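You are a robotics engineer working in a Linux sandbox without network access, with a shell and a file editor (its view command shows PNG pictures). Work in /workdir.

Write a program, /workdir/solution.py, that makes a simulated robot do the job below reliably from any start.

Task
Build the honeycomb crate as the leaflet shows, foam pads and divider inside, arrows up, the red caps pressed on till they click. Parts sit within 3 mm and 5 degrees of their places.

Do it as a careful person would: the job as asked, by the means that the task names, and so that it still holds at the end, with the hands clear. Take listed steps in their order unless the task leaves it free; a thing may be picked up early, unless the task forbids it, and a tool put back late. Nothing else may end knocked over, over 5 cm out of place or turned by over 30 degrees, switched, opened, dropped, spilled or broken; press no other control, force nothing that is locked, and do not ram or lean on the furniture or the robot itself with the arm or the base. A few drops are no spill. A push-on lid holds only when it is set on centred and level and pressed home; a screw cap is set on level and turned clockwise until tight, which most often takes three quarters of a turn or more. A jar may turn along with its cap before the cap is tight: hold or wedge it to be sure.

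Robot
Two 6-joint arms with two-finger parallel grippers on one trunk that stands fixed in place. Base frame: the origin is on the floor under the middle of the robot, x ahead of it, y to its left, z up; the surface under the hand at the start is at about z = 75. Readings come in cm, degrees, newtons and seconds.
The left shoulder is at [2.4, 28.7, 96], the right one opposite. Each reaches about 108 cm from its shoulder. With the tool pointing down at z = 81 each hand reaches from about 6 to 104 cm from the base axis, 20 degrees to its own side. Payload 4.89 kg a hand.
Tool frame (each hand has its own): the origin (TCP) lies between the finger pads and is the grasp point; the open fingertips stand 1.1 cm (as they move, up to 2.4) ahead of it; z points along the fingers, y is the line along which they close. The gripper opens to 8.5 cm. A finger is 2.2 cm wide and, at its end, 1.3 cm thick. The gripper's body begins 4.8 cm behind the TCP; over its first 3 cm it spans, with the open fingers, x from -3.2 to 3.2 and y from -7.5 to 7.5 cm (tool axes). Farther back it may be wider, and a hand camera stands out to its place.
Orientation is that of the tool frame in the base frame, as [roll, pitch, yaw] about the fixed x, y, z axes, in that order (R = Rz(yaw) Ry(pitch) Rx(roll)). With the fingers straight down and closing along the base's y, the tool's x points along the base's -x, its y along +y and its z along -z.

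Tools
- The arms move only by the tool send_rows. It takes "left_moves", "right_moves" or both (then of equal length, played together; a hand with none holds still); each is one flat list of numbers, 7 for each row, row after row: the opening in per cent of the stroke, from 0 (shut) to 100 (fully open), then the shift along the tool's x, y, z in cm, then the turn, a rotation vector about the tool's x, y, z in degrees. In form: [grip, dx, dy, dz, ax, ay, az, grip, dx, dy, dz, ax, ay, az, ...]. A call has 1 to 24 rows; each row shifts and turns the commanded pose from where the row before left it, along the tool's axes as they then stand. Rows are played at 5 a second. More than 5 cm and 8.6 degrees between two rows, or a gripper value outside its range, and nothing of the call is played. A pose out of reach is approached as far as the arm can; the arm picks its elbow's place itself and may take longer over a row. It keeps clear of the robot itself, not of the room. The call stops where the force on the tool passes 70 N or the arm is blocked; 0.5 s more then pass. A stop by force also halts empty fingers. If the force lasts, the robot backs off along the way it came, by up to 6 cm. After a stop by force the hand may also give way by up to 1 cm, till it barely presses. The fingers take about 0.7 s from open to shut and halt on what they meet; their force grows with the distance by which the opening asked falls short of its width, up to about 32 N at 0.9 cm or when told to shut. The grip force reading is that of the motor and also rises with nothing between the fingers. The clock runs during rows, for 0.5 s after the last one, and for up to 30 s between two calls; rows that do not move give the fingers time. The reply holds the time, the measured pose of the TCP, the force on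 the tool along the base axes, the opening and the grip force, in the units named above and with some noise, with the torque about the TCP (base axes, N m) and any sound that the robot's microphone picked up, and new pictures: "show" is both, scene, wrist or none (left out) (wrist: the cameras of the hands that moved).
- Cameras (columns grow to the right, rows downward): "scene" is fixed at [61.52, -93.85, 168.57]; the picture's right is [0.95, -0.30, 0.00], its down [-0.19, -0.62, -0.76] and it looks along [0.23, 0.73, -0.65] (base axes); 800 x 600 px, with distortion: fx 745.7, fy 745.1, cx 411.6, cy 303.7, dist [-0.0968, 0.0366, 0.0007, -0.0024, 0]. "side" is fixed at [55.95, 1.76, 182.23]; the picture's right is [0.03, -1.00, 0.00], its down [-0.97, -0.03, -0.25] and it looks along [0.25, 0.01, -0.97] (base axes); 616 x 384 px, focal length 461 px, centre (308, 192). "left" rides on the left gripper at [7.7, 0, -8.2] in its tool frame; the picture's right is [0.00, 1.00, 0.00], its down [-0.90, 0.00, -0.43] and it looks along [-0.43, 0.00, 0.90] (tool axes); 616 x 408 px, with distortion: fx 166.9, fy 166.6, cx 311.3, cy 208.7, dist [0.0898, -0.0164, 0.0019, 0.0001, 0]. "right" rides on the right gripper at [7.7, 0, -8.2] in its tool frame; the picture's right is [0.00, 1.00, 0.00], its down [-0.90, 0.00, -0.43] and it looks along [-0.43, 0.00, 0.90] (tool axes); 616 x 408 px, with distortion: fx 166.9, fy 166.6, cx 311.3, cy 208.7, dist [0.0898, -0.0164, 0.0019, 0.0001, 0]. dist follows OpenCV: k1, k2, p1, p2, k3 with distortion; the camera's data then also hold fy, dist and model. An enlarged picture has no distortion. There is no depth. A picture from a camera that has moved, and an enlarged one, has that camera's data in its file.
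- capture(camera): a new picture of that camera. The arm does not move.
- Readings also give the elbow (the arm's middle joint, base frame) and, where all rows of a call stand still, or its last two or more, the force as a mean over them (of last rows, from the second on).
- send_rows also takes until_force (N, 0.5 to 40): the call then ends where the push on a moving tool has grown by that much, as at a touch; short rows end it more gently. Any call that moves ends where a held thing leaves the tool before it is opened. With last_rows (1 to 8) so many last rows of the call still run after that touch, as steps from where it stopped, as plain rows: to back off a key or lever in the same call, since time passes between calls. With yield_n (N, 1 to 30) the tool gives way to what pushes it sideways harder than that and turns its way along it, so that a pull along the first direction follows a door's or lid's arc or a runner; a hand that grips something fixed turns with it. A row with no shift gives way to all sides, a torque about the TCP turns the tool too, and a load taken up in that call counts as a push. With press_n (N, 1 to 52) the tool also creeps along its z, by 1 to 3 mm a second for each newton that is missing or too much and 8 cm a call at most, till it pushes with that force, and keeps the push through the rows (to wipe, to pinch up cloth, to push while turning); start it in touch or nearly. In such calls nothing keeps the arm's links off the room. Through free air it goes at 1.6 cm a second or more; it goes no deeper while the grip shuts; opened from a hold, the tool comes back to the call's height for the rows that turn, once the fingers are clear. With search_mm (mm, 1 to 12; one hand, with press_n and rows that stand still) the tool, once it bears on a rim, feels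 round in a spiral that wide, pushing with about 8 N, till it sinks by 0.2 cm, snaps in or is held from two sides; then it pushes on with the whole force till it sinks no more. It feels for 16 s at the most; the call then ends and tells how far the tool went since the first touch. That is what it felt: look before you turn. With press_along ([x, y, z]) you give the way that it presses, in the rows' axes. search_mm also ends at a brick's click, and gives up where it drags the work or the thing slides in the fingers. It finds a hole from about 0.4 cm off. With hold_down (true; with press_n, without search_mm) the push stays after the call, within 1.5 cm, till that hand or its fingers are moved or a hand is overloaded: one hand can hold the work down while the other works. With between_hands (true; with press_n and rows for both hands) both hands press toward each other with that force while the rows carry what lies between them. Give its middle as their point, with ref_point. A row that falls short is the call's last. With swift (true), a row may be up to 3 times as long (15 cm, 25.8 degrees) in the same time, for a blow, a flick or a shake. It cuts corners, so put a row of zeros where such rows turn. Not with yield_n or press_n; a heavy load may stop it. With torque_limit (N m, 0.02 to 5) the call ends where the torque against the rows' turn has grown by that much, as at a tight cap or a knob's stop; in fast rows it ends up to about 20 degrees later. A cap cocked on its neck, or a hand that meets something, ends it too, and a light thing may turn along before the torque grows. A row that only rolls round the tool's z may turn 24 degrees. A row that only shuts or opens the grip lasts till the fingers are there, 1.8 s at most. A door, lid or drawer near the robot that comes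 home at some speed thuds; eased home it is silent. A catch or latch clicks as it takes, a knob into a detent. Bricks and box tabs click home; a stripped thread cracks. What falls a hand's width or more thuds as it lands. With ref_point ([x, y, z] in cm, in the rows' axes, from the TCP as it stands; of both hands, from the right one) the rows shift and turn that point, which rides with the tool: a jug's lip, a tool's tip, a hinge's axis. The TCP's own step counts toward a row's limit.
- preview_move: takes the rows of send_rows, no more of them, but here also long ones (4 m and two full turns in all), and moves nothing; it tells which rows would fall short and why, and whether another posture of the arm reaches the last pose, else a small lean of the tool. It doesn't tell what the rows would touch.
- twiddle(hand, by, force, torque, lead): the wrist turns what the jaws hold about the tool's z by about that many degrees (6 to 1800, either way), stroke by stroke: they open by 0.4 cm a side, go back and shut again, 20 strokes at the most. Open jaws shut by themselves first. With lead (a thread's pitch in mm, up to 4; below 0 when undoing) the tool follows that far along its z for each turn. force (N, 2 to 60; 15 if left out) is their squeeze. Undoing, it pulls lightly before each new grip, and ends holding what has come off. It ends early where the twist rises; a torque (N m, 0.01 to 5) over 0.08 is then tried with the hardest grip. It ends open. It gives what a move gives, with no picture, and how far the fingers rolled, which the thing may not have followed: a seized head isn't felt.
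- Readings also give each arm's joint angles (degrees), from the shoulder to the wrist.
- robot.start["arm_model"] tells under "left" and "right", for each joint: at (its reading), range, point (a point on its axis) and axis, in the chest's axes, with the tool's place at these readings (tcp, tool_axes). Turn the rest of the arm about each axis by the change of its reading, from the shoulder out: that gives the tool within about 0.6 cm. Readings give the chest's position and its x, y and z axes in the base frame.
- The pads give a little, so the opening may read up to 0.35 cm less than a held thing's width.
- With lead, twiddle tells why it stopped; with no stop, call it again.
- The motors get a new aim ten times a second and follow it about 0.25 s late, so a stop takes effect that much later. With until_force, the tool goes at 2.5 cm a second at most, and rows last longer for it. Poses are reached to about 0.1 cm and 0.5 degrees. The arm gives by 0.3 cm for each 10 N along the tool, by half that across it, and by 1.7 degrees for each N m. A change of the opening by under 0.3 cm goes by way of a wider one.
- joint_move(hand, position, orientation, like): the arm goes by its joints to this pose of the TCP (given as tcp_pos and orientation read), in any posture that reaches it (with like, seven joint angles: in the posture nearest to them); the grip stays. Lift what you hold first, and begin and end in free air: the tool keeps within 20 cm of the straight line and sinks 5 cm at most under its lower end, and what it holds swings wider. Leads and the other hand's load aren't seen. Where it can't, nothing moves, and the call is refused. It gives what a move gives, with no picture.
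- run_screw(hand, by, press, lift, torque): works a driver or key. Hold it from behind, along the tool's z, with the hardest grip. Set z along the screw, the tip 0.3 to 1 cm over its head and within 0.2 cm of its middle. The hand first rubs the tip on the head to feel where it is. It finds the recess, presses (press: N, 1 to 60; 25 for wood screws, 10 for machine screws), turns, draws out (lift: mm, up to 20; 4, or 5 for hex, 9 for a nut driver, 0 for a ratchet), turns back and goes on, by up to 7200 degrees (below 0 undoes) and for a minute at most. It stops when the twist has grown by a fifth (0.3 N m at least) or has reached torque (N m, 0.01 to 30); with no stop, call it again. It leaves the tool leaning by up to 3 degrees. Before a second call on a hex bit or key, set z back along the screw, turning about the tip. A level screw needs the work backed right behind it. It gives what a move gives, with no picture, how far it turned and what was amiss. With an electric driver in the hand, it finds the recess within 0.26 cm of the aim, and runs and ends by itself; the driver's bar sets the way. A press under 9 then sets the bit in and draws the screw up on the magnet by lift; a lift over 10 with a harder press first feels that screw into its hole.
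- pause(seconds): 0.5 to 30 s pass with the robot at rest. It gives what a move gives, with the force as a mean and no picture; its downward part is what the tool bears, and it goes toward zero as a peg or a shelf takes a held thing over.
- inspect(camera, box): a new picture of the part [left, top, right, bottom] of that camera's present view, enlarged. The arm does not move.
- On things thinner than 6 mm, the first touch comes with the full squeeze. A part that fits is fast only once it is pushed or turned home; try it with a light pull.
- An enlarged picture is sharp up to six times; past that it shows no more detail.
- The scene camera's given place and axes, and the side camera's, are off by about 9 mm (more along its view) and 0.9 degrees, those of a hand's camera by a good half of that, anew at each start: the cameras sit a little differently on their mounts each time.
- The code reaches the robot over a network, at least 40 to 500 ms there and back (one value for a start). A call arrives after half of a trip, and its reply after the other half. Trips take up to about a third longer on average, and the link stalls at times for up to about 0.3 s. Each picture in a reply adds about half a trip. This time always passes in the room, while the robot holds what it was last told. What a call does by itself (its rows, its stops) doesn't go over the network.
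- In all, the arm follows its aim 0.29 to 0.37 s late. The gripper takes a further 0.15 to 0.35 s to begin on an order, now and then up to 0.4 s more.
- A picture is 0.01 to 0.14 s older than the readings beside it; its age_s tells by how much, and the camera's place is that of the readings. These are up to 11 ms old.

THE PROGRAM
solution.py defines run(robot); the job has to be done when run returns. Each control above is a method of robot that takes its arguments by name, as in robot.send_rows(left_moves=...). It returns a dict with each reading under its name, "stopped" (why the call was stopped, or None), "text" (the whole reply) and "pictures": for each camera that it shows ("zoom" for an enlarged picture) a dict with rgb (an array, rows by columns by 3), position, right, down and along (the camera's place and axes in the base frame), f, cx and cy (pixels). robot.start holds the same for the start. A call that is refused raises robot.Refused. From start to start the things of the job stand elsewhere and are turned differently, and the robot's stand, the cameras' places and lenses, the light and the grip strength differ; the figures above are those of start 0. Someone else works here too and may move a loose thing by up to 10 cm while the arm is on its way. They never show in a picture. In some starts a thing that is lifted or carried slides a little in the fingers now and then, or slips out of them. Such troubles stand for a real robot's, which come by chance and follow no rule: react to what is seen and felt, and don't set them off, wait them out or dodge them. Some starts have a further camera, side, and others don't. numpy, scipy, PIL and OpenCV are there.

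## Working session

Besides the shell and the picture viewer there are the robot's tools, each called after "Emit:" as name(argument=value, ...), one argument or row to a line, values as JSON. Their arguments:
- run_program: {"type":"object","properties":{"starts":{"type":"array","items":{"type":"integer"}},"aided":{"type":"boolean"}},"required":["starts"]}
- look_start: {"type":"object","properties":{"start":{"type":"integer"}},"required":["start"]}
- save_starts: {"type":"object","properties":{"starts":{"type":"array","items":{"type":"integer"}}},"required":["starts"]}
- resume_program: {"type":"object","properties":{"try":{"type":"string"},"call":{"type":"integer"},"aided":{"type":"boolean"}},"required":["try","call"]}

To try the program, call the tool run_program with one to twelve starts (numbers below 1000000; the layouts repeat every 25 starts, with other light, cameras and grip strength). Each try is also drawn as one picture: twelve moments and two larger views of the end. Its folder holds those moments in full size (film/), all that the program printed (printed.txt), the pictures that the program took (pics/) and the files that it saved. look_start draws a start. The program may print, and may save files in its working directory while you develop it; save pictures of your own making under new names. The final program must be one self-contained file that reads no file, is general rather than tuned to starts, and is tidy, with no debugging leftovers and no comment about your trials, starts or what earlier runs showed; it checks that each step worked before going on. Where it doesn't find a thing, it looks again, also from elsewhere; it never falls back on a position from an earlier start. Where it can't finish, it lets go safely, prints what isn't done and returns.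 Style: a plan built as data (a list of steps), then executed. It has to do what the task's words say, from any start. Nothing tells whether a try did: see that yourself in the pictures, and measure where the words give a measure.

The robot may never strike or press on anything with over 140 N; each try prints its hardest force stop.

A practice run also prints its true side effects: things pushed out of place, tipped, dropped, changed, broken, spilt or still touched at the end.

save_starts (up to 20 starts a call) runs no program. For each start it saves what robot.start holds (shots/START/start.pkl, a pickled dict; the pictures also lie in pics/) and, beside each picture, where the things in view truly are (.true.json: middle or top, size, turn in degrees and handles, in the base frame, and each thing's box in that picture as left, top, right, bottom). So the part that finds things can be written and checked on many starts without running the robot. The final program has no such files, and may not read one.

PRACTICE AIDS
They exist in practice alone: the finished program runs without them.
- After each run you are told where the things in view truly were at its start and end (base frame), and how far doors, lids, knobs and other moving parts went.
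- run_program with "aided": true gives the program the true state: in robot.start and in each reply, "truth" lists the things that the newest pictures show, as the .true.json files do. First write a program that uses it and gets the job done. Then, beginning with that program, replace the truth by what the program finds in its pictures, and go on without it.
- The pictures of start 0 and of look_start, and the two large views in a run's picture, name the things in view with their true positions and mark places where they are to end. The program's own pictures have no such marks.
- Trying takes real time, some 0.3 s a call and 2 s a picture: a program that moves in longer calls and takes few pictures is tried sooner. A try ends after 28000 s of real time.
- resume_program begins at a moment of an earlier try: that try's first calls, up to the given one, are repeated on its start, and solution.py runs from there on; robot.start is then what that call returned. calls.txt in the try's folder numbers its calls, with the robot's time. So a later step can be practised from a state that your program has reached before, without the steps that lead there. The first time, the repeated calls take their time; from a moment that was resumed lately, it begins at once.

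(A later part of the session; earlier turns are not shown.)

```bash
cd /workdir; cat src/d_hands.py src/e_grips.py
```

```text
# ---------------------------------------------------------------- the hands

WIDE = 8.5                  # the gripper's full opening
ROWS = 24                   # at most, in one call
NARROWEST = 22.0            # an enlarged picture takes in at least this much of the scene


@dataclass(eq=False)
class Thing:
    shape: Shape
    pose: np.ndarray        # where it is, or was last known to be
    home: np.ndarray        # where it was at the start
    state: str = 'loose'    # loose, held, lost or built
    place: np.ndarray = None    # on the base, once it has been chosen for one
    pushes: int = 0         # how often it has been pressed or shoved since it was set down
    fast: bool = False      # it has clicked, or has been felt to be home

    @property
    def boxes(self):
        return self.shape.solids.at(self.pose)

    @property
    def middle(self):
        return apply(self.pose, self.shape.middle)


@dataclass
class Load:
    """A thing in the fingers, and its pose in the tool's frame."""
    thing: Thing
    hold: np.ndarray
    width: float            # between the fingers
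    release: float          # their opening as they let go


class Link:
    """The line to the robot: keeps the last readings and what was heard."""

    def __init__(self, robot):
        self.robot, self.readings, self.clicks = robot, robot.start, 0

    def play(self, side, rows, **guards):
        moves = {f'{side}_moves': [float(value) for row in rows for value in row]}
        self.readings = self.robot.send_rows(**moves, **guards)
        sounds = [line for line in self.readings['text'].splitlines() if line.startswith('heard')]
        self.clicks += any(word in line for line in sounds for word in ('snap', 'click'))
        return self.readings['stopped']


class Hand:
    """One arm: what it can reach, the room that it takes, and its moves."""

    def __init__(self, link, side):
        self.link, self.side, self.sign = link, side, 1 if side == 'left' else -1
        self.camera, self.lens, self.load = Camera(), link.readings['pictures'][side], None
        self.camera.adapt(self.lens['rgb'])
        self.aim, self.grip = self.pose, min(self.opening, WIDE)
        model = link.readings['arm_model'][side]
        points, axes = np.array(model['point']), unit(np.array(model['axis']))
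        self.shoulder = points[0] + link.readings['chest position']
        self.upper_arm = np.linalg.norm(np.cross(points[3] - points[1], axes[1]))
        self.forearm = np.linalg.norm(np.cross(points[4] - points[3], axes[1]))
        self.offset = (points[5] - points[0]) @ axes[1]
        self.wrist = abs((points[6] - points[5]) @ axes[5])
        self.length = abs((model['tcp'] - points[5]) @ axes[6])

    @property
    def pose(self):
        pose = shift(*self.link.readings[f'{self.side}_tcp_pos'])
        angles = self.link.readings[f'{self.side}_orientation']
        pose[:3, :3] = Rotation.from_euler('xyz', angles, degrees=True).as_matrix()
        return pose

    @property
    def opening(self):
        return self.link.readings[f'{self.side}_width']

    @property
    def force(self):
        return np.array(self.link.readings[f'{self.side}_ft_force'])

    def knuckles(self, poses):
        """The frames where the first two wrist axes cross: x along the second, y the first."""
        wrist = poses[:, :3, 3] - self.length * poses[:, :3, 2]
        x, y, _ = (wrist - self.shoulder).T
        bearing = np.arctan2(y, x) - np.arcsin(self.offset / np.maximum(np.hypot(x, y), 20))
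        across = np.c_[-np.sin(bearing), np.cos(bearing), 0 * x]
        out = unit(np.cross(poses[:, :3, 2], across))
        frames = np.tile(np.eye(4), (len(poses), 1, 1))
        frames[:, :3] = np.stack([out, across, np.cross(out, across), wrist - self.wrist * out], 2)
        return frames

    def rolls(self, poses):
        out = self.knuckles(poses)[:, :3, 0]
        return np.degrees(np.arctan2((poses[:, :3, 1] * out).sum(1),
                                     -(poses[:, :3, 0] * out).sum(1)))

    def forearms(self, knuckles):
        """The frames at the forearm's end, with x toward the elbow, and how far the arm spans."""
        across = knuckles[:, :3, 1]
        joint = knuckles[:, :3, 3] - self.offset * across
        span = np.linalg.norm(joint - self.shoulder, axis=1, keepdims=True)
        back = (self.shoulder - joint) / span
        cosine = ((span ** 2 + self.forearm ** 2 - self.upper_arm ** 2)
                  / (2 * span * self.forearm)).clip(-1, 1)
        to_elbow = cosine * back + np.sqrt(1 - cosine ** 2) * np.cross(across, back)
        frames = knuckles.copy()
        frames[:, :3] = np.stack([to_elbow, across, np.cross(to_elbow, across), joint], 2)
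        return frames, span[:, 0]

    def slack(self, poses):
        """How much reach is left at each pose; negative where the arm cannot take it."""
        knuckles = self.knuckles(poses)
        forearms, span = self.forearms(knuckles)
        along, _, across = np.einsum('nij,ni->jn', forearms[:, :3, :3], knuckles[:, :3, 0])
        unfolded = np.abs(np.degrees(np.arctan2(across, along)) - 13.5)
        sideways = np.abs((poses[:, :3, 2] * knuckles[:, :3, 1]).sum(1))
        return np.min([self.upper_arm + self.forearm - 0.5 - span, span - 25,
                       0.3 * (unfolded - 16), 20 * (0.87 - sideways),
                       0.3 * (169 - np.abs(self.rolls(poses)))], axis=0)

    def body(self, poses, opening):
        """The boxes of the gripper, the wrist, the forearm and the elbow at each pose."""
        knuckles = self.knuckles(poses)
        housings = Boxes.spanning((-6, 10, -4, 4, -4, 4), (-4, 4, 0, 19 * self.sign, -4, 4))
        forearm = Boxes.spanning((0, self.forearm + 5, -5, 5, -5, 5),
                                 (self.forearm - 7, self.forearm + 7, 0, -21 * self.sign, -7, 7))
        return Boxes.join([gripper_boxes(opening).at(poses), housings.at(knuckles),
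                           forearm.at(self.forearms(knuckles)[0])])

    def boxes_at(self, pose, opening):
        body = self.body(pose[None], opening)
        return Boxes(body.frames[0], body.half)

    @property
    def boxes(self):
        return self.boxes_at(self.pose, self.opening)

    def burden(self, pose):
        """The boxes of the load, if there is one, with the tool at the pose."""
        return [self.load.thing.shape.solids.at(pose @ self.load.hold)] if self.load else []

    def play(self, poses, **guards):
        """Goes through the poses; tells whether it fell short. Notices a load that is lost."""
        grip = min(100, 100 * self.grip / WIDE)
        rows = [[grip, *change[:3, 3], *rotation_vector(change)]
                for change in inv([self.aim, *poses[:-1]]) @ poses]
        stopped = self.link.play(self.side, rows, **guards)
        short = bool(stopped) or np.greater(difference(self.pose, poses[-1]), (1.2, 2.5)).any()
        self.aim = self.pose if short else poses[-1].copy()
        if self.load and (self.opening < 0.6 * self.load.width or 'left the' in (stopped or '')):
            thing = self.load.thing
            thing.state, thing.pose, self.load = 'lost', self.pose @ self.load.hold, None
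            raise Trouble(f'the {thing.shape.name} slipped out of the fingers')
        return short

    def move(self, *waypoints, step=3.0, **guards):
        """Goes straight from waypoint to waypoint; tells whether the move was cut short."""
        self.aim[:3, 3] = self.pose[:3, 3]
        poses = [self.aim]
        for waypoint in waypoints:
            poses += [*between(poses[-1], waypoint, step, 7.0), waypoint]
        poses = poses[1:-1] if guards else poses[1:] + poses[-1:]
        return any(self.play(poses[first:first + ROWS], **guards)
                   for first in range(0, len(poses), ROWS))

    def feel(self, *waypoints, force=6):
        """A slow move that ends at a touch; tells whether it did."""
        return self.move(*waypoints, step=0.5, until_force=force)

    def settle(self, goal, point=(0, 0, 0)):
        """Creeps on till the given point of the tool is where the goal puts it."""
        for _ in range(5):
            error = apply(goal, point) - apply(self.pose, point)
            if (np.abs(error) < (0.07, 0.07, 0.12)).all():
                break
            nudged = goal.copy()
            nudged[:3, 3] = self.pose[:3, 3] + error
            if self.feel(nudged):
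                break

    def set_grip(self, opening):
        self.grip = opening
        self.play([self.aim])

    def picture(self, points, body):
        """An enlarged view of the points, or of all that the camera sees if there are none."""
        size = np.array(self.lens['rgb'].shape[1::-1])
        low, high = np.zeros(2), size
        local = apply(inv(self.pose @ CAMERA @ twist(self.camera.error)), points)
        local = local[local[:, 2] > 1]
        if len(local):
            slopes = (local[:, :2] / local[:, 2:]).clip(-2, 2)
            squared = (slopes ** 2).sum(1, keepdims=True).clip(max=4)
            k1, k2 = self.lens['dist'][:2]
            pixels = slopes * (1 + k1 * squared + k2 * squared ** 2) * self.lens['f']
            pixels += self.lens['cx'], self.lens['cy']
            least = size / size[0] * NARROWEST * self.lens['f'] / local[:, 2].mean()
            span = np.minimum(np.maximum(np.ptp(pixels, axis=0) + 12, least), size)
            low = ((pixels.min(0) + pixels.max(0) - span) / 2).clip(0, size - span)
            high = low + span
        reply = self.link.robot.inspect(camera=self.side, box=[int(v) for v in (*low, *high)])
        return View(reply['pictures']['zoom'], self.camera, self.pose, body)


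# ---------------------------------------------------------------- ways to hold the parts

@dataclass
class Grips:
    """Ways to hold a kind of part across one of its widths."""
    width: float            # between the fingers
    opening: float          # of the fingers around it
    release: float          # of the fingers as they let go
    tools: np.ndarray       # the tool's poses in the part's frame
    costs: np.ndarray       # how poor each of them is


def grips(shape, width, opening, sites, sides=(0, 180), tilts=range(-20, 61, 5), release=None):
    """Each site is a frame to close on, how far the fingertips pass it, and a cost."""
    fan = twist([[0, 0, 0, 0, 180 - tilt, 0] for tilt in tilts])
    tools = np.concatenate([site @ turn(z=side) @ fan @ shift(z=depth - fingertip(width))
                            for site, depth, _ in sites for side in sides])
    costs = np.repeat([cost for _, _, cost in sites], len(sides) * len(fan))
    fits = gripper_boxes(opening).at(tools).gaps(shape.solids) > 0.1
    return Grips(width, opening, release or opening, tools[fits], costs[fits])


def pad_grips():
    sites = [(shift(x, 0, z) @ turn(x=roll), 0, 0.1 * abs(x) + 0.05 * abs(roll) + z)
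             for x in (0, 2.5, -2.5, 5, -5) for z in (1.0, 1.2, 1.4)
             for roll in (0, 6, -6, 12, -12)]
    return [grips(PAD, 4.8, 6.6, sites, tilts=range(-25, 46, 5), release=5.5)]


def post_grips():
    """Across two of its flat sides, across the tips of its flanges, or by its pin."""
    square_on = [(turn(z=side) @ shift(0, 0.55, z), depth, 0.15 * (8.2 - z) + 1.8 - depth)
                 for side in (0, -90) for z in (8.2, 7.0, 5.5, 3.5, 1.6)
                 for depth in (1.8, 0.5, -0.2)]
    diagonal = [(turn(z=-45) @ shift(0, 0.88, z) @ turn(z=90), 0.6, 2.0) for z in (8.2, 6, 4, 1.6)]
    pin = [(shift(z=11.4), depth, 4.6 - depth) for depth in (0.9, 0.4)]
    return [grips(POST, 3.1, 4.8, square_on, tilts=range(-180, 180, 5)),
            grips(POST, 4.15, 5.8, diagonal, tilts=range(-180, 180, 10)),
            grips(POST, 1.0, 2.6, pin, range(0, 360, 12), range(-130, 131, 10))]


def board_grips(shape):
    """At the upper edge, or, for one that has fallen over, at any edge."""
    length, _, height = shape.size
    upper = [(shift(x, 0, height - depth), 0, 0.15 * abs(x) + 0.8 * (2.8 - depth))
             for x in (0, 1.2, -1.2, 2.4, -2.4, 3.6, -3.6, 5, -5)
             for depth in (2.8, 2.4, 2.0, 1.6, 1.2)]
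    others = [(shift(z=height / 2) @ turn(y=angle) @ shift(along, 0, out / 2 - depth),
               0, 2 + 0.8 * (2.4 - depth))
              for angle, side, out in ((90, height, length), (-90, height, length),
                                       (180, length, height), (0, length, height))
              for along in np.linspace(1.2 - side / 2, side / 2 - 1.2, round(side / 2))
              for depth in (2.4, 1.3)]
    return [grips(shape, 1.0, 2.0, upper),
            grips(shape, 1.0, 2.4, others, tilts=range(-80, 81, 10), release=2.0)]


def lid_grips():
    sites = [(shift(x, 0, z), 0, 0.25 * abs(x) + 0.5 * z)
             for x in (0, 2, -2, 4, -4) for z in (2.1, 2.6)]
    return [grips(LID, 4.0, 6.2, sites)]


def cap_grips():
    """From above, or, for one that has fallen over, from any side."""
    above = [(shift(z=1.0), depth, 2 * (0.7 - depth))
             for depth in (0.7, 0.55, 0.4, 0.25, 0.1, -0.05)]
    aslant = [(shift(z=z), depth, 2.5 - depth + abs(z - 0.9))
              for z in (0.6, 0.9, 1.25) for depth in (0.8, 0.4, 0.1)]
    tilts = [sign * tilt for sign in (1, -1) for tilt in range(30, 180, 8)]
    return [grips(CAP, 2.8, 4.6, above, range(0, 360, 15), range(-10, 51, 5)),
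            grips(CAP, 2.8, 4.6, aslant, range(0, 360, 30), tilts)]


GRIPS = {PAD: pad_grips(), POST: post_grips(), LID: lid_grips(), CAP: cap_grips(),
         **{shape: board_grips(shape) for shape in BOARDS}}


def raised(tools, heights):
    """The tool poses moved in the most upward way in which the fingers slide off a part."""
    closing, ahead = tools[..., :3, 1], tools[..., :3, 2]
    way = unit(UP - closing * closing[..., 2:] - ahead * np.abs(closing[..., 2:]))
    tools = tools.copy()
    tools[..., :3, 3] += way * np.asarray(heights)[..., None]
    return tools


def hovering(tool, thing):
    """The tool's pose raised till the fingertips are clear of the part."""
    tools = raised(np.tile(tool, (30, 1, 1)), np.arange(30) / 2)
    tips = Boxes.spanning((-1.1, 1.1, -1, 1, -2, 2.4)).at(tools)
    return tools[np.argmax(np.r_[tips.gaps(thing.boxes)[:-1] > 1.9, True])]


def viewpoint(point, azimuth, tilt, distance, above=18):
    """The tool pose whose camera has the point that many degrees above its axis."""
    tool = leaning(azimuth, tilt)
    return shift(*(point - apply(tool @ CAMERA @ turn(x=above), (0, 0, distance)))) @ tool
```

```bash
cd /workdir; cat src/f_cell.py
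```

```text
# ---------------------------------------------------------------- the work cell: ways and looks

BENCH_GUESS = 75.0
TALLEST = 14.0              # no part on the bench stands higher
BENCH_IN_FRONT = 18.5       # from the base to safely past the bench's edge
ROOM_ON_THE_LEFT = 53.0     # from the base to the room's wall
ROOM_BEHIND = 28.0          # from the base to where the leaflets may stand


def around(point, radius, height=0.0):
    """Points that outline a round region."""
    return np.array(barrel((radius, -height / 2), (radius, height / 2), sides=8)) + point


class Passage:
    """The room that one hand has for a move, with or without a load."""

    def __init__(self, hand, obstacles, openings, load=None):
        self.hand, self.obstacles, self.openings, self.load = hand, obstacles, set(openings), load
        self.least_slack = min(-0.4, hand.slack(hand.pose[None])[0] - 0.4)

    def gaps(self, poses):
        """The distance from all obstacles at each pose; far below zero out of reach."""
        bodies = [self.hand.body(poses, opening) for opening in self.openings]
        if self.load:
            bodies.append(self.load.thing.shape.solids.at(poses @ self.load.hold))
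        gaps = np.min([body.gaps(self.obstacles) for body in bodies], axis=0)
        return np.where(self.hand.slack(poses) > self.least_slack, gaps, -99.0)

    def least_gap(self, waypoints):
        legs = [between(a, b, 1.5, 4.0) for a, b in zip(waypoints, waypoints[1:])]
        poses = np.concatenate([waypoints[:1], *legs])
        return self.gaps(poses).min() if self.hand.slack(poses).min() > self.least_slack else -99.0

    def freed(self, pose):
        """The pose lifted till the load is out of its guides."""
        poses = lifted(np.arange(3, 14, 0.5)) @ pose
        return poses[np.argmax(self.gaps(poses) > 0.6)]

    def column(self, pose):
        """Poses above one, drawn back where reach runs out, to which the way is straight."""
        heights = np.arange(0, 30, 1.5)
        poses = lifted(heights) @ pose
        lack = (0.8 - self.hand.slack(poses)).clip(0, 8)
        back = unit((self.hand.shoulder - pose[:3, 3]) * (1, 1, 0))
        poses[:, :3, 3] += np.outer((1.2 * (lack - min(lack[0], 0.5))).clip(0, heights), back)
        gaps = self.gaps(poses)
        tight = np.clip(gaps[0] - 0.3, -50, 0.2)
        passable = np.cumprod(gaps >= tight).astype(bool)
        for index in np.nonzero(passable & (lack > 0))[0]:
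            passable[index] = self.least_gap([pose, poses[index]]) >= tight
        return [(end, gap) for end, gap in zip(poses[passable], gaps[passable]) if gap > 0.4]

    def exits(self, pose):
        """Roomier poses in any direction from a tight one, to which the way is no tighter."""
        steps = RANDOM.uniform((-12, -10, 0, -12, -12, -15), (4, 10, 9, 12, 12, 15), (300, 6))
        poses = shift(*pose[:3, 3]) @ twist(steps) @ shift(*-pose[:3, 3]) @ pose
        gaps, tight = self.gaps(poses), np.clip(self.gaps(pose[None])[0] - 0.1, -50, 0.2)
        ends = [poses[index] for index in np.argsort(-gaps)[:60] if gaps[index] > 0.6]
        return itertools.islice((end for end in ends if self.least_gap([pose, end]) >= tight), 5)

    def crossing(self, a, b):
        """The straight way between two poses, on which the wrist does not wind past its stop."""
        middle = midway(a, b)
        first, half, last = self.hand.rolls(np.array([a, middle, b]))
        return [a, b] if abs(first - last) < 160 else [
            a, middle @ turn(z=(first + last) / 2 - half), b]

    def detour(self, a, b):
        middle = (a[:3, 3] + b[:3, 3]) / 2 + RANDOM.uniform((-22, -12, -3), (3, 12, 14))
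        azimuth = heading(middle - self.hand.shoulder) + RANDOM.uniform(-60, 60)
        return [a, shift(*middle) @ leaning(azimuth, RANDOM.uniform(0, 35)), b]

    def route(self, start, goal):
        """Waypoints, if any, that lead up and over to above the goal: low, short and clear."""
        wanted = 2.2 + (0.12 * self.load.thing.shape.radius if self.load else 0)

        def cost(waypoints, gap):
            points = np.array(waypoints)[:, :3, 3]
            length = np.linalg.norm(np.diff(points, axis=0), axis=1).sum()
            return length + 2 * points[:, 2].mean() + 15 * max(0, wanted - gap)

        pairs = [([a, b], min(gap_a, gap_b)) for (a, gap_a), (b, gap_b)
                 in itertools.product(self.column(start), self.column(goal))]
        pairs.sort(key=lambda pair: cost(*pair))
        best, lowest = [], np.inf
        for ends, gap in pairs:
            if cost(ends, gap) >= lowest:
                break
            waypoints = self.crossing(*ends)
            gap = self.least_gap(waypoints)
            if gap > 0.4 and cost(ends, gap) < lowest:
                best, lowest = waypoints, cost(ends, gap)
        for index in RANDOM.integers(len(pairs), size=150) if pairs and not best else ():
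            waypoints = self.detour(*pairs[index][0])
            gap = self.least_gap(waypoints)
            if gap > 0.4 and cost(waypoints, gap) < lowest:
                best, lowest = waypoints, cost(waypoints, gap)
        return best


class Cell:
    """What is known of the bench, and how the hands get about over it and look at it."""

    def __init__(self, robot):
        self.link = Link(robot)
        self.hands = [Hand(self.link, side) for side in ('left', 'right')]
        self.base, self.things, self.fixtures = None, [], []
        self.bench = BENCH_GUESS

    def other(self, hand):
        return self.hands[hand is self.hands[0]]

    def nearer_hand(self, point):
        return min(self.hands, key=lambda hand: np.linalg.norm(hand.shoulder - point))

    def solids(self, *without):
        things = [thing for thing in [self.base, *self.things] if thing and thing not in without]
        return self.fixtures + [thing.boxes for thing in things
                                if thing.state in ('loose', 'built')]

    def level(self, point):
        """The height of the highest known thing around a point."""
        corners = Boxes.join(self.solids()).corners().reshape(-1, 3)
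        return corners[(np.abs(corners - point)[:, :2] < 14).all(1), 2].max(initial=self.bench)

    def floor_under(self, point):
        depth = Boxes.join(self.solids()).first_hits(point, -UP[None])[0]
        return max(self.bench, point[2] - depth)

    def room(self):
        """The bench, the wall, and all space that a part not yet found may take."""
        lost = [thing for thing in self.things if thing.state == 'lost']
        charted = self.fixtures and not lost
        spans = [(self.front, 200, -150, 150, 0, self.bench + (0 if charted else TALLEST))]
        for thing in lost:
            x, y, z = thing.middle
            top = min(z + thing.shape.size[2] / 2, self.bench + 22,
                      self.level(thing.middle) + 2 * thing.shape.radius)
            spans += [(x - 12, x + 12, y - 12, y + 12, 0, top)]
        if self.base:
            spans += [(-50, 200, self.base.pose[1, 3] + ROOM_ON_THE_LEFT, 150, 0, 200)]
        return Boxes.spanning(*spans)

    @property
    def front(self):
        return self.base.pose[0, 3] - BENCH_IN_FRONT if self.base else 30.0

    @property
    def leaflets(self):
        foot = shift(self.base.pose[0, 3] + ROOM_BEHIND, self.base.pose[1, 3], self.bench)
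        return Boxes.spanning((0, 30, -90, 28, 0, 40)).at(foot @ turn(y=20))

    def passage(self, hand, *openings):
        other = self.other(hand)
        obstacles = [self.room(), other.boxes, *other.burden(other.pose), *self.solids()]
        return Passage(hand, Boxes.join(obstacles), [round(hand.opening, 1), *openings], hand.load)

    def prospect(self, hand, thing, openings, load=None):
        """The room that a hand will have to work on a thing, while the other hand watches."""
        watcher = self.other(hand)
        obstacles = [self.room(), watcher.boxes_at(self.lookout(watcher), WIDE)]
        return Passage(hand, Boxes.join(obstacles + self.solids(thing)), openings, load)

    def over_base(self, point):
        return (np.abs(apply(inv(self.base.pose), point)[:2]) < BASE.size[:2] / 2).all()

    def travel(self, hand, goal, opening=WIDE):
        """Takes the hand to a pose; empty fingers take the opening on the way."""
        opening = hand.grip if hand.load else opening
        if max(difference(hand.pose, goal)) < 0.7 and hand.grip == opening:
            return
        passage = self.passage(hand, *[] if hand.load else [opening])
        waypoints = passage.route(hand.pose, goal)
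        if not waypoints and passage.column(goal):
            end = next((end for end in passage.exits(hand.pose) if passage.route(end, goal)), None)
            if end is not None:
                hand.feel(end, force=10)
                waypoints = passage.route(hand.pose, goal)
        if not waypoints:
            raise Trouble(f'there is no free way for the {hand.side} hand')
        hand.grip = opening
        if hand.move(*waypoints):
            raise Trouble(f'the {hand.side} hand was stopped on its way')
        if difference(waypoints[-1], goal)[0] > 0.1 and hand.feel(goal, force=10):
            hand.feel(shift(z=1.5) @ hand.pose, force=20)

    def park(self, hand):
        self.travel(hand, shift(52, 32 * hand.sign, self.bench + 33) @ leaning(0, 0))

    def lookout(self, hand):
        """A pose well back on the hand's own side, with its camera on the crate."""
        crate = apply(self.base.home, (0, 0, WALL_HEIGHT))
        return viewpoint(crate, -45 * hand.sign, 35, 46, above=3)

    def watch(self, hand):
        self.travel(hand, self.lookout(hand))

    def picture(self, hand, points):
        return hand.picture(points, Boxes.join([arm.boxes for arm in self.hands]))

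    def look(self, point, radius, count):
        hand = self.nearer_hand(point)
        self.watch(self.other(hand))
        return self.survey(hand, point, radius, count)

    def survey(self, hand, point, radius, count):
        """Views of a region from sides that differ as much as reach and the way of sight allow."""
        near = max(19.0, 1.6 * radius)
        poses = np.array([viewpoint(point, azimuth, tilt, distance)
                          for azimuth in range(-120, 121, 20) for tilt in (0, 12, 24, 36, 46)
                          for distance in (near, near + 6, near + 13)])
        room = self.passage(hand, WIDE).gaps(poses), hand.body(poses, WIDE).gaps(self.leaflets)
        poses = poses[np.min([*room, hand.slack(poses)], axis=0) > 2.5]
        eyes = (poses @ CAMERA)[:, :3, 3]
        rays = unit(eyes - point)
        spots = around(point + UP, radius / 2)[::2]
        solids = Boxes.join([self.other(hand).boxes, *self.solids()])
        merit = np.array([(solids.first_hits(eye, spots - eye) > 1).mean() for eye in eyes])
        merit += rays[:, 2] - 0.012 * np.linalg.norm(eyes - point, axis=1)
        merit += RANDOM.uniform(0, 0.05, len(eyes))
        novelty, views = np.full(len(eyes), 0.55), []
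        region = around(point, radius, min(radius, 12))
        for _ in range(min(count + 3, len(poses))):
            best = np.argmax(merit + novelty)
            novelty = np.minimum(novelty, np.linalg.norm(rays - rays[best], axis=1))
            merit[best] = -9
            try:
                self.travel(hand, poses[best])
            except Trouble:
                continue
            views.append(self.picture(hand, region))
            if len(views) == count:
                break
        if len(views) < 2:
            views += [self.picture(arm, region) for arm in self.hands]
        return views


# ---------------------------------------------------------------- finding the parts

STATIONS = [(10, 30), (17, 3), (-2, -28), (13, -27), (22, 30), (0, 22), (6, -20), (5, -38)]


def resting(shape, centre, extent, floor, step):
    """Poses of a shape that stands on the floor, on a grid around the centre."""
    xs, ys = (np.arange(-half, half + step, step) for half in extent)
    count = 1 if shape is CAP else round(6.3 * shape.radius / shape.turns / step / 1.3)
    count = 12 if shape is POST else count
    yaws = np.arange(count) * 360 / shape.turns / count
    x, y, yaw = (grid.ravel() for grid in np.meshgrid(xs + centre[0], ys + centre[1], yaws))
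    return twist(np.c_[x, y, 0 * x + floor, 0 * x, 0 * x, yaw]).astype(np.float32)


class Finder(Cell):
    """Finds the base and the parts, at the start and whenever one has gone astray."""

    def glimpse_base(self):
        """The hand whose camera first sees the base, and roughly where that is."""
        for ahead, aside, hand in itertools.product((72, 55), (8, 30), self.hands):
            spot = np.array([ahead, aside * hand.sign, self.bench])
            self.travel(hand, viewpoint(spot, 0, 12, 40))
            matcher = Matcher(BASE, [self.picture(hand, np.zeros((0, 3)))])
            seeds = resting(BASE, spot, (25, 40), self.bench + DECK_HEIGHT, 1.5)
            fits = matcher.discover(matcher.shortlist(seeds, 0.7, 500), (2, 2, 2, 0, 0, 8), 4)
            if fits and fits[0].sure:
                return hand, fits[0].pose @ turn(z=180 * (fits[0].pose[1, 0] < 0))
            self.park(hand)
        raise Trouble('the base is not to be seen')

    def calibrate_on(self, hand, base):
        stations = [(0, 25, 24, 20, 0), (-75, 28, 24, 20, 9), (-95, 0, 24, 20, -9),
                    (-30, -12, 27, 20, 0), (0, 3, 22, 30, 12), (75, 0, 24, 20, 0),
                    (60, 18, 25, 20, -8), (-45, 35, 50, -5, 0)]
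        deck = apply(base, block(-14, 14, -10.7, 10.7, -1, 1))
        views = []
        for azimuth, tilt, distance, above, aside in stations:
            pose = viewpoint(base[:3, 3], azimuth * hand.sign, tilt, distance, above)
            with suppress(Trouble):
                self.travel(hand, pose @ shift(y=aside * hand.sign))
                views.append(self.picture(hand, deck))
        self.park(hand)
        if len(views) < 5:
            raise Trouble(f'the {hand.side} hand cannot get a good look at the base')
        return calibrate(hand.camera, views, base)

    def find_base(self):
        """Finds the base, and calibrates both cameras on it till they agree."""
        for hand in self.hands:
            self.park(hand)
        for _ in range(3):
            hand, rough = self.glimpse_base()
            first = self.calibrate_on(hand, rough)
            second = self.calibrate_on(self.other(hand), first.pose)
            apart, _ = difference(first.pose, second.pose)
            if min(first.edges, second.edges) > 0.7 and apart < 0.3:
                pose = midway(first.pose, second.pose)
                self.base, self.bench = Thing(BASE, pose, pose, 'built'), pose[2, 3] - DECK_HEIGHT
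                return
        raise Trouble('the two cameras do not agree on where the base is')

    def vacant(self, shape, poses, overlap=0.4):
        """At which of the poses the shape leaves room for the known parts, lean as these may."""
        known = [(thing.shape.core if thing.state == 'built' else thing.shape.foot).at(thing.pose)
                 for thing in [self.base, *self.things] if thing.state in ('loose', 'built')]
        return shape.core.at(poses).gaps(Boxes.join(known), far=0.0) > -overlap

    def spot(self, shape, views, centre):
        """Yields fits of parts of a shape, not yet known, that stand upright around the centre."""
        held_up = shape in STANDING
        step = {LID: 1.5, PAD: 1.2, POST: 0.9}.get(shape, 0.7)
        spread = (step * 1.3, step * 1.3, 0, 0, 0, {CAP: 0, POST: 25}.get(shape, 8))
        seeds = resting(shape, centre, (17, 15), self.bench + held_up * HOLDER_HEIGHT, step)
        seeds = Matcher(shape, views, self.solids()).shortlist(seeds, step / 2, 4000)
        while len(seeds):
            matcher = Matcher(shape, views, self.solids())
            seeds = matcher.shortlist(seeds[self.vacant(shape, seeds)], step / 2, 4000)
            fits = [fit for fit in matcher.discover(seeds, spread, 4)
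                    if fit.good and self.vacant(shape, fit.pose)[0]]
            if not fits:
                return
            yield fits[0]

    def stations(self):
        """Points to look at, which together cover the bench on both sides of the base."""
        return [self.base.pose[:3, 3] + (x, y, 2 - DECK_HEIGHT) for x, y in STATIONS]

    def could_rest(self, fit):
        """Whether a part would stay as the fit has it: lying on the bench, or touching another."""
        shape = fit.shape
        points = apply(fit.pose, shape.vertices)
        floor = min(points[:, 2].min(), self.bench + HOLDER_HEIGHT)
        feet = points[points[:, 2] < max(floor, self.bench) + 0.4] - apply(fit.pose, shape.middle)
        lies = ((feet @ spun(8)[:, :3, 0].T).max(0, initial=-1) > 0).all()
        return lies or shape.solids.at(fit.pose).gaps(Boxes.join(self.solids()))[0] < 0.3

    def credit(self, fit):
        return fit.merit() - 0.2 * fit.count * (not self.could_rest(fit))

    def laid_flat(self, shape, pose):
        """The pose tipped onto the nearest of the part's sides, on whatever is below it."""
        middle, axis = apply(pose, shape.middle), pose[:3, np.abs(pose[2, :3]).argmax()]
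        tipping = unit(np.cross(axis, UP * axis[2])) * math.degrees(math.acos(min(1, abs(axis[2]))))
        pose = shift(*middle) @ turn(*tipping) @ shift(*-middle) @ pose
        return shift(z=self.floor_under(middle) - apply(pose, shape.vertices)[:, 2].min()) @ pose

    def scrutinise(self, fit):
        """The fit again, from closer views of its own."""
        shape = fit.shape
        views = self.look(apply(fit.pose, shape.middle), shape.radius + 3, 3)
        matcher = Matcher(shape, views, self.solids())
        swing = min(30, 50 / shape.radius)
        free = matcher.fit(fit.pose, (0.8, 0.8, 0.8, swing, swing, swing), tries=3000)
        flat = matcher.fit(self.laid_flat(shape, free.pose), (1.2, 1.2, 0, 0, 0, swing))
        level = matcher.fit(fit.pose, (0.8, 0.8, 0, 0, 0, swing / 2))
        doubts = (flat, 0), (level, 0.05 * (tilt_of(fit.pose) > 0.1)), (free, 0.05)
        fit, _ = max(doubts, key=lambda pair: self.credit(pair[0]) - pair[1] * pair[0].count)
        return matcher.right_way(max([fit, *matcher.look_alikes(fit.pose)], key=Fit.merit))

    def find_parts(self, needed):
        """Looks over the bench till all the needed parts are found."""
        def missing(shape):
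            return needed.count(shape) - sum(thing.shape is shape for thing in self.things)

        for point in self.stations() * 2:
            if not any(map(missing, needed)):
                break
            views = self.look(point, 18, 4)
            for shape in (LID, PAD, CAP, POST, LONG_WALL, DIVIDER, SHORT_WALL):
                if shape is SHORT_WALL and missing(LONG_WALL) + missing(DIVIDER):
                    continue
                for fit in itertools.islice(self.spot(shape, views, point), missing(shape)):
                    if fit.likely and (not fit.sure or fit.pose[2, 2] < 0):
                        fit = self.scrutinise(fit)
                    if not (fit.sure and self.vacant(shape, fit.pose)[0]):
                        break
                    self.things.append(Thing(shape, fit.pose, shape.upright(fit.pose)))
        lacking = sorted({shape.name for shape in needed if missing(shape)})
        if lacking:
            raise Trouble(f'not found on the bench: {", ".join(lacking)}')
        self.add_fixtures()

    def add_fixtures(self):
        """Notes the holder and the rack, which lie under the posts and the boards."""
        for thing in self.things:
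            if thing.shape is POST:
                spans = (-3, 3, -3, 3, -HOLDER_HEIGHT, 0), (-0.5, 0.5, -0.5, 0.5, 0, PEG_HEIGHT)
            elif thing.shape in BOARDS:
                spans = [(-11, 11, -2, 2, -HOLDER_HEIGHT, 0)]
                spans += [(-9, 9, 0.7 * side, 1.2 * side, 0, RAIL_HEIGHT) for side in (1, -1)]
            else:
                continue
            self.fixtures.append(Boxes.spanning(*spans).at(thing.home))

    def strewn(self, shape, centre, count):
        """Random poses in which a part may have come down on what stands around the centre."""
        cells = np.mgrid[-80:80, -80:80].reshape(2, -1).T * 0.5
        eye = np.r_[centre[:2], 1e4]
        rays = np.c_[cells, np.full(len(cells), self.bench - eye[2])]
        depth = Boxes.join(self.solids()).first_hits(eye, rays).clip(max=1)
        relief = (eye[2] + depth * rays[:, 2]).reshape(160, 160).astype(np.float32)
        sides = twist([[0, 0, 0, x, y, 0] for x, y in
                       ((0, 0), (0, 0), (180, 0), (90, 0), (-90, 0), (0, 90), (0, -90))])
        points = np.r_[shape.points[:50], shape.coats[0][1][:24]] - shape.middle
        size, batches = 10000, []
        for _ in range(count // size):
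            tilt = unit(RANDOM.normal(size=(size, 2))) * 60 * RANDOM.uniform(size=(size, 1)) ** 2
            spot = RANDOM.uniform(-1, 1, (size, 6)) * (17, 17, 0, 0, 0, 180)
            poses = twist(spot) @ twist(np.pad(tilt, ((0, 0), (3, 1))))
            poses = (poses @ RANDOM.choice(sides, size)).astype(np.float32)
            x, y, z = Matcher.turned(poses, points) + poses[:, :3, 3].T[..., None]
            lifts = np.sort(relief[(2 * x + 80).astype(int), (2 * y + 80).astype(int)] - z)
            poses[:, 2, 3] = lifts[np.arange(size), -RANDOM.choice((1, 2, 6), size)]
            batches.append(shift(*centre[:2]) @ poses @ shift(*-shape.middle))
        return np.concatenate(batches).astype(np.float32)

    def stray_edges(self, shape, views, centre):
        """Frames along straight edges that the views agree on and that no known thing has."""
        ends = np.concatenate([one.cross(two, shape.colour)
                               for one, two in itertools.permutations(views, 2)])
        spans = ends[:, 1] - ends[:, 0]
        lengths = np.linalg.norm(spans, axis=1)
        usable = (3 < lengths) & (lengths < 2 * shape.radius) & (ends[..., 2] > self.bench).all(1)
        usable &= (np.abs(ends - centre) < 22).all((1, 2))
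        frames = framed(ends[usable].mean(1), unit(spans[usable]))
        probes = Boxes.spanning((0,) * 6).at(frames)
        frames = frames[probes.gaps(Boxes.join(self.solids()), far=1.0) > 0.3]
        stick = (-1.8, 1.8, -0.01, 0.01, -0.01, 0.01)
        matcher = Matcher(Shape('edge', shape.colour, [block(*stick)], [stick], 0.3), views,
                          self.solids())
        return frames[np.argsort(-matcher.edge_share(frames, 0.05, ...))[:100]]

    def trace(self, thing, views, centre):
        """The fit of a lost part that lies in any way around the centre; or None."""
        shape = thing.shape
        matcher = Matcher(shape, views, self.solids())
        spread = (1, 1, 1, *[min(30, 70 / shape.radius)] * 3)
        hints = [thing.pose, thing.home]
        if thing.place is not None:
            hints.append(self.base.pose @ thing.place)
        fits = [matcher.fit(hint, spread) for hint in hints]
        if not any(fit.sure and self.could_rest(fit) and self.vacant(shape, fit.pose)[0]
                   for fit in fits):
            for seeds in (self.strewn(shape, centre, 300000),
                          shape.laid_along(self.stray_edges(shape, views, centre), 3000)):
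                seeds = matcher.shortlist(seeds, 0.5, 5000)
                seeds = matcher.breed(seeds, lambda poses: self.vacant(shape, poses, 0.7))
                fits += matcher.discover(seeds, spread, 5)
            fits += itertools.islice(self.spot(shape, views, centre), 1)
        fits = [fit for fit in fits if fit.good and self.vacant(shape, fit.pose)[0]]
        return max(fits, key=self.credit, default=None)

    def audit(self, views):
        """Refits the posts and boards in view, which lean over if something falls against them."""
        for thing in self.things:
            if thing.state == 'loose' and thing.shape in STANDING and tilt_of(thing.pose) < 20:
                matcher = Matcher(thing.shape, views, self.solids(thing))
                old = matcher.judge(thing.pose)
                if old.count > 100 and not old.sure:
                    spread = {POST: (0.3, 0.3, 0.3, 20, 20, 10)}.get(thing.shape,
                                                                     (2, 0.3, 0.2, 16, 1, 2))
                    fit = matcher.fit(thing.pose, spread, thing.pose, 3000)
                    if fit.edges > 0.45 and fit.beats(old, 0.12):
                        thing.pose = fit.pose

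    def relocate(self, thing):
        """Looks for a part that has been moved or dropped, first where it was last."""
        shape, last = thing.shape, thing.middle
        last[2] = self.floor_under(last + 40 * UP) + 2
        stations = sorted(self.stations(), key=lambda point: np.linalg.norm(point - last))
        for point in [last, last, *stations[:5]]:
            views = self.look(point, 16, 4)
            self.audit(views)
            fit = self.trace(thing, views, point)
            fit = fit and fit.likely and self.scrutinise(fit)
            if fit and fit.sure and self.vacant(shape, fit.pose)[0]:
                thing.pose = shape.upright(fit.pose) if shape in (PAD, DIVIDER) else fit.pose
                thing.state = 'loose'
                return self.audit(views)
        raise Trouble(f'the {shape.name} is not to be found', 4)
```

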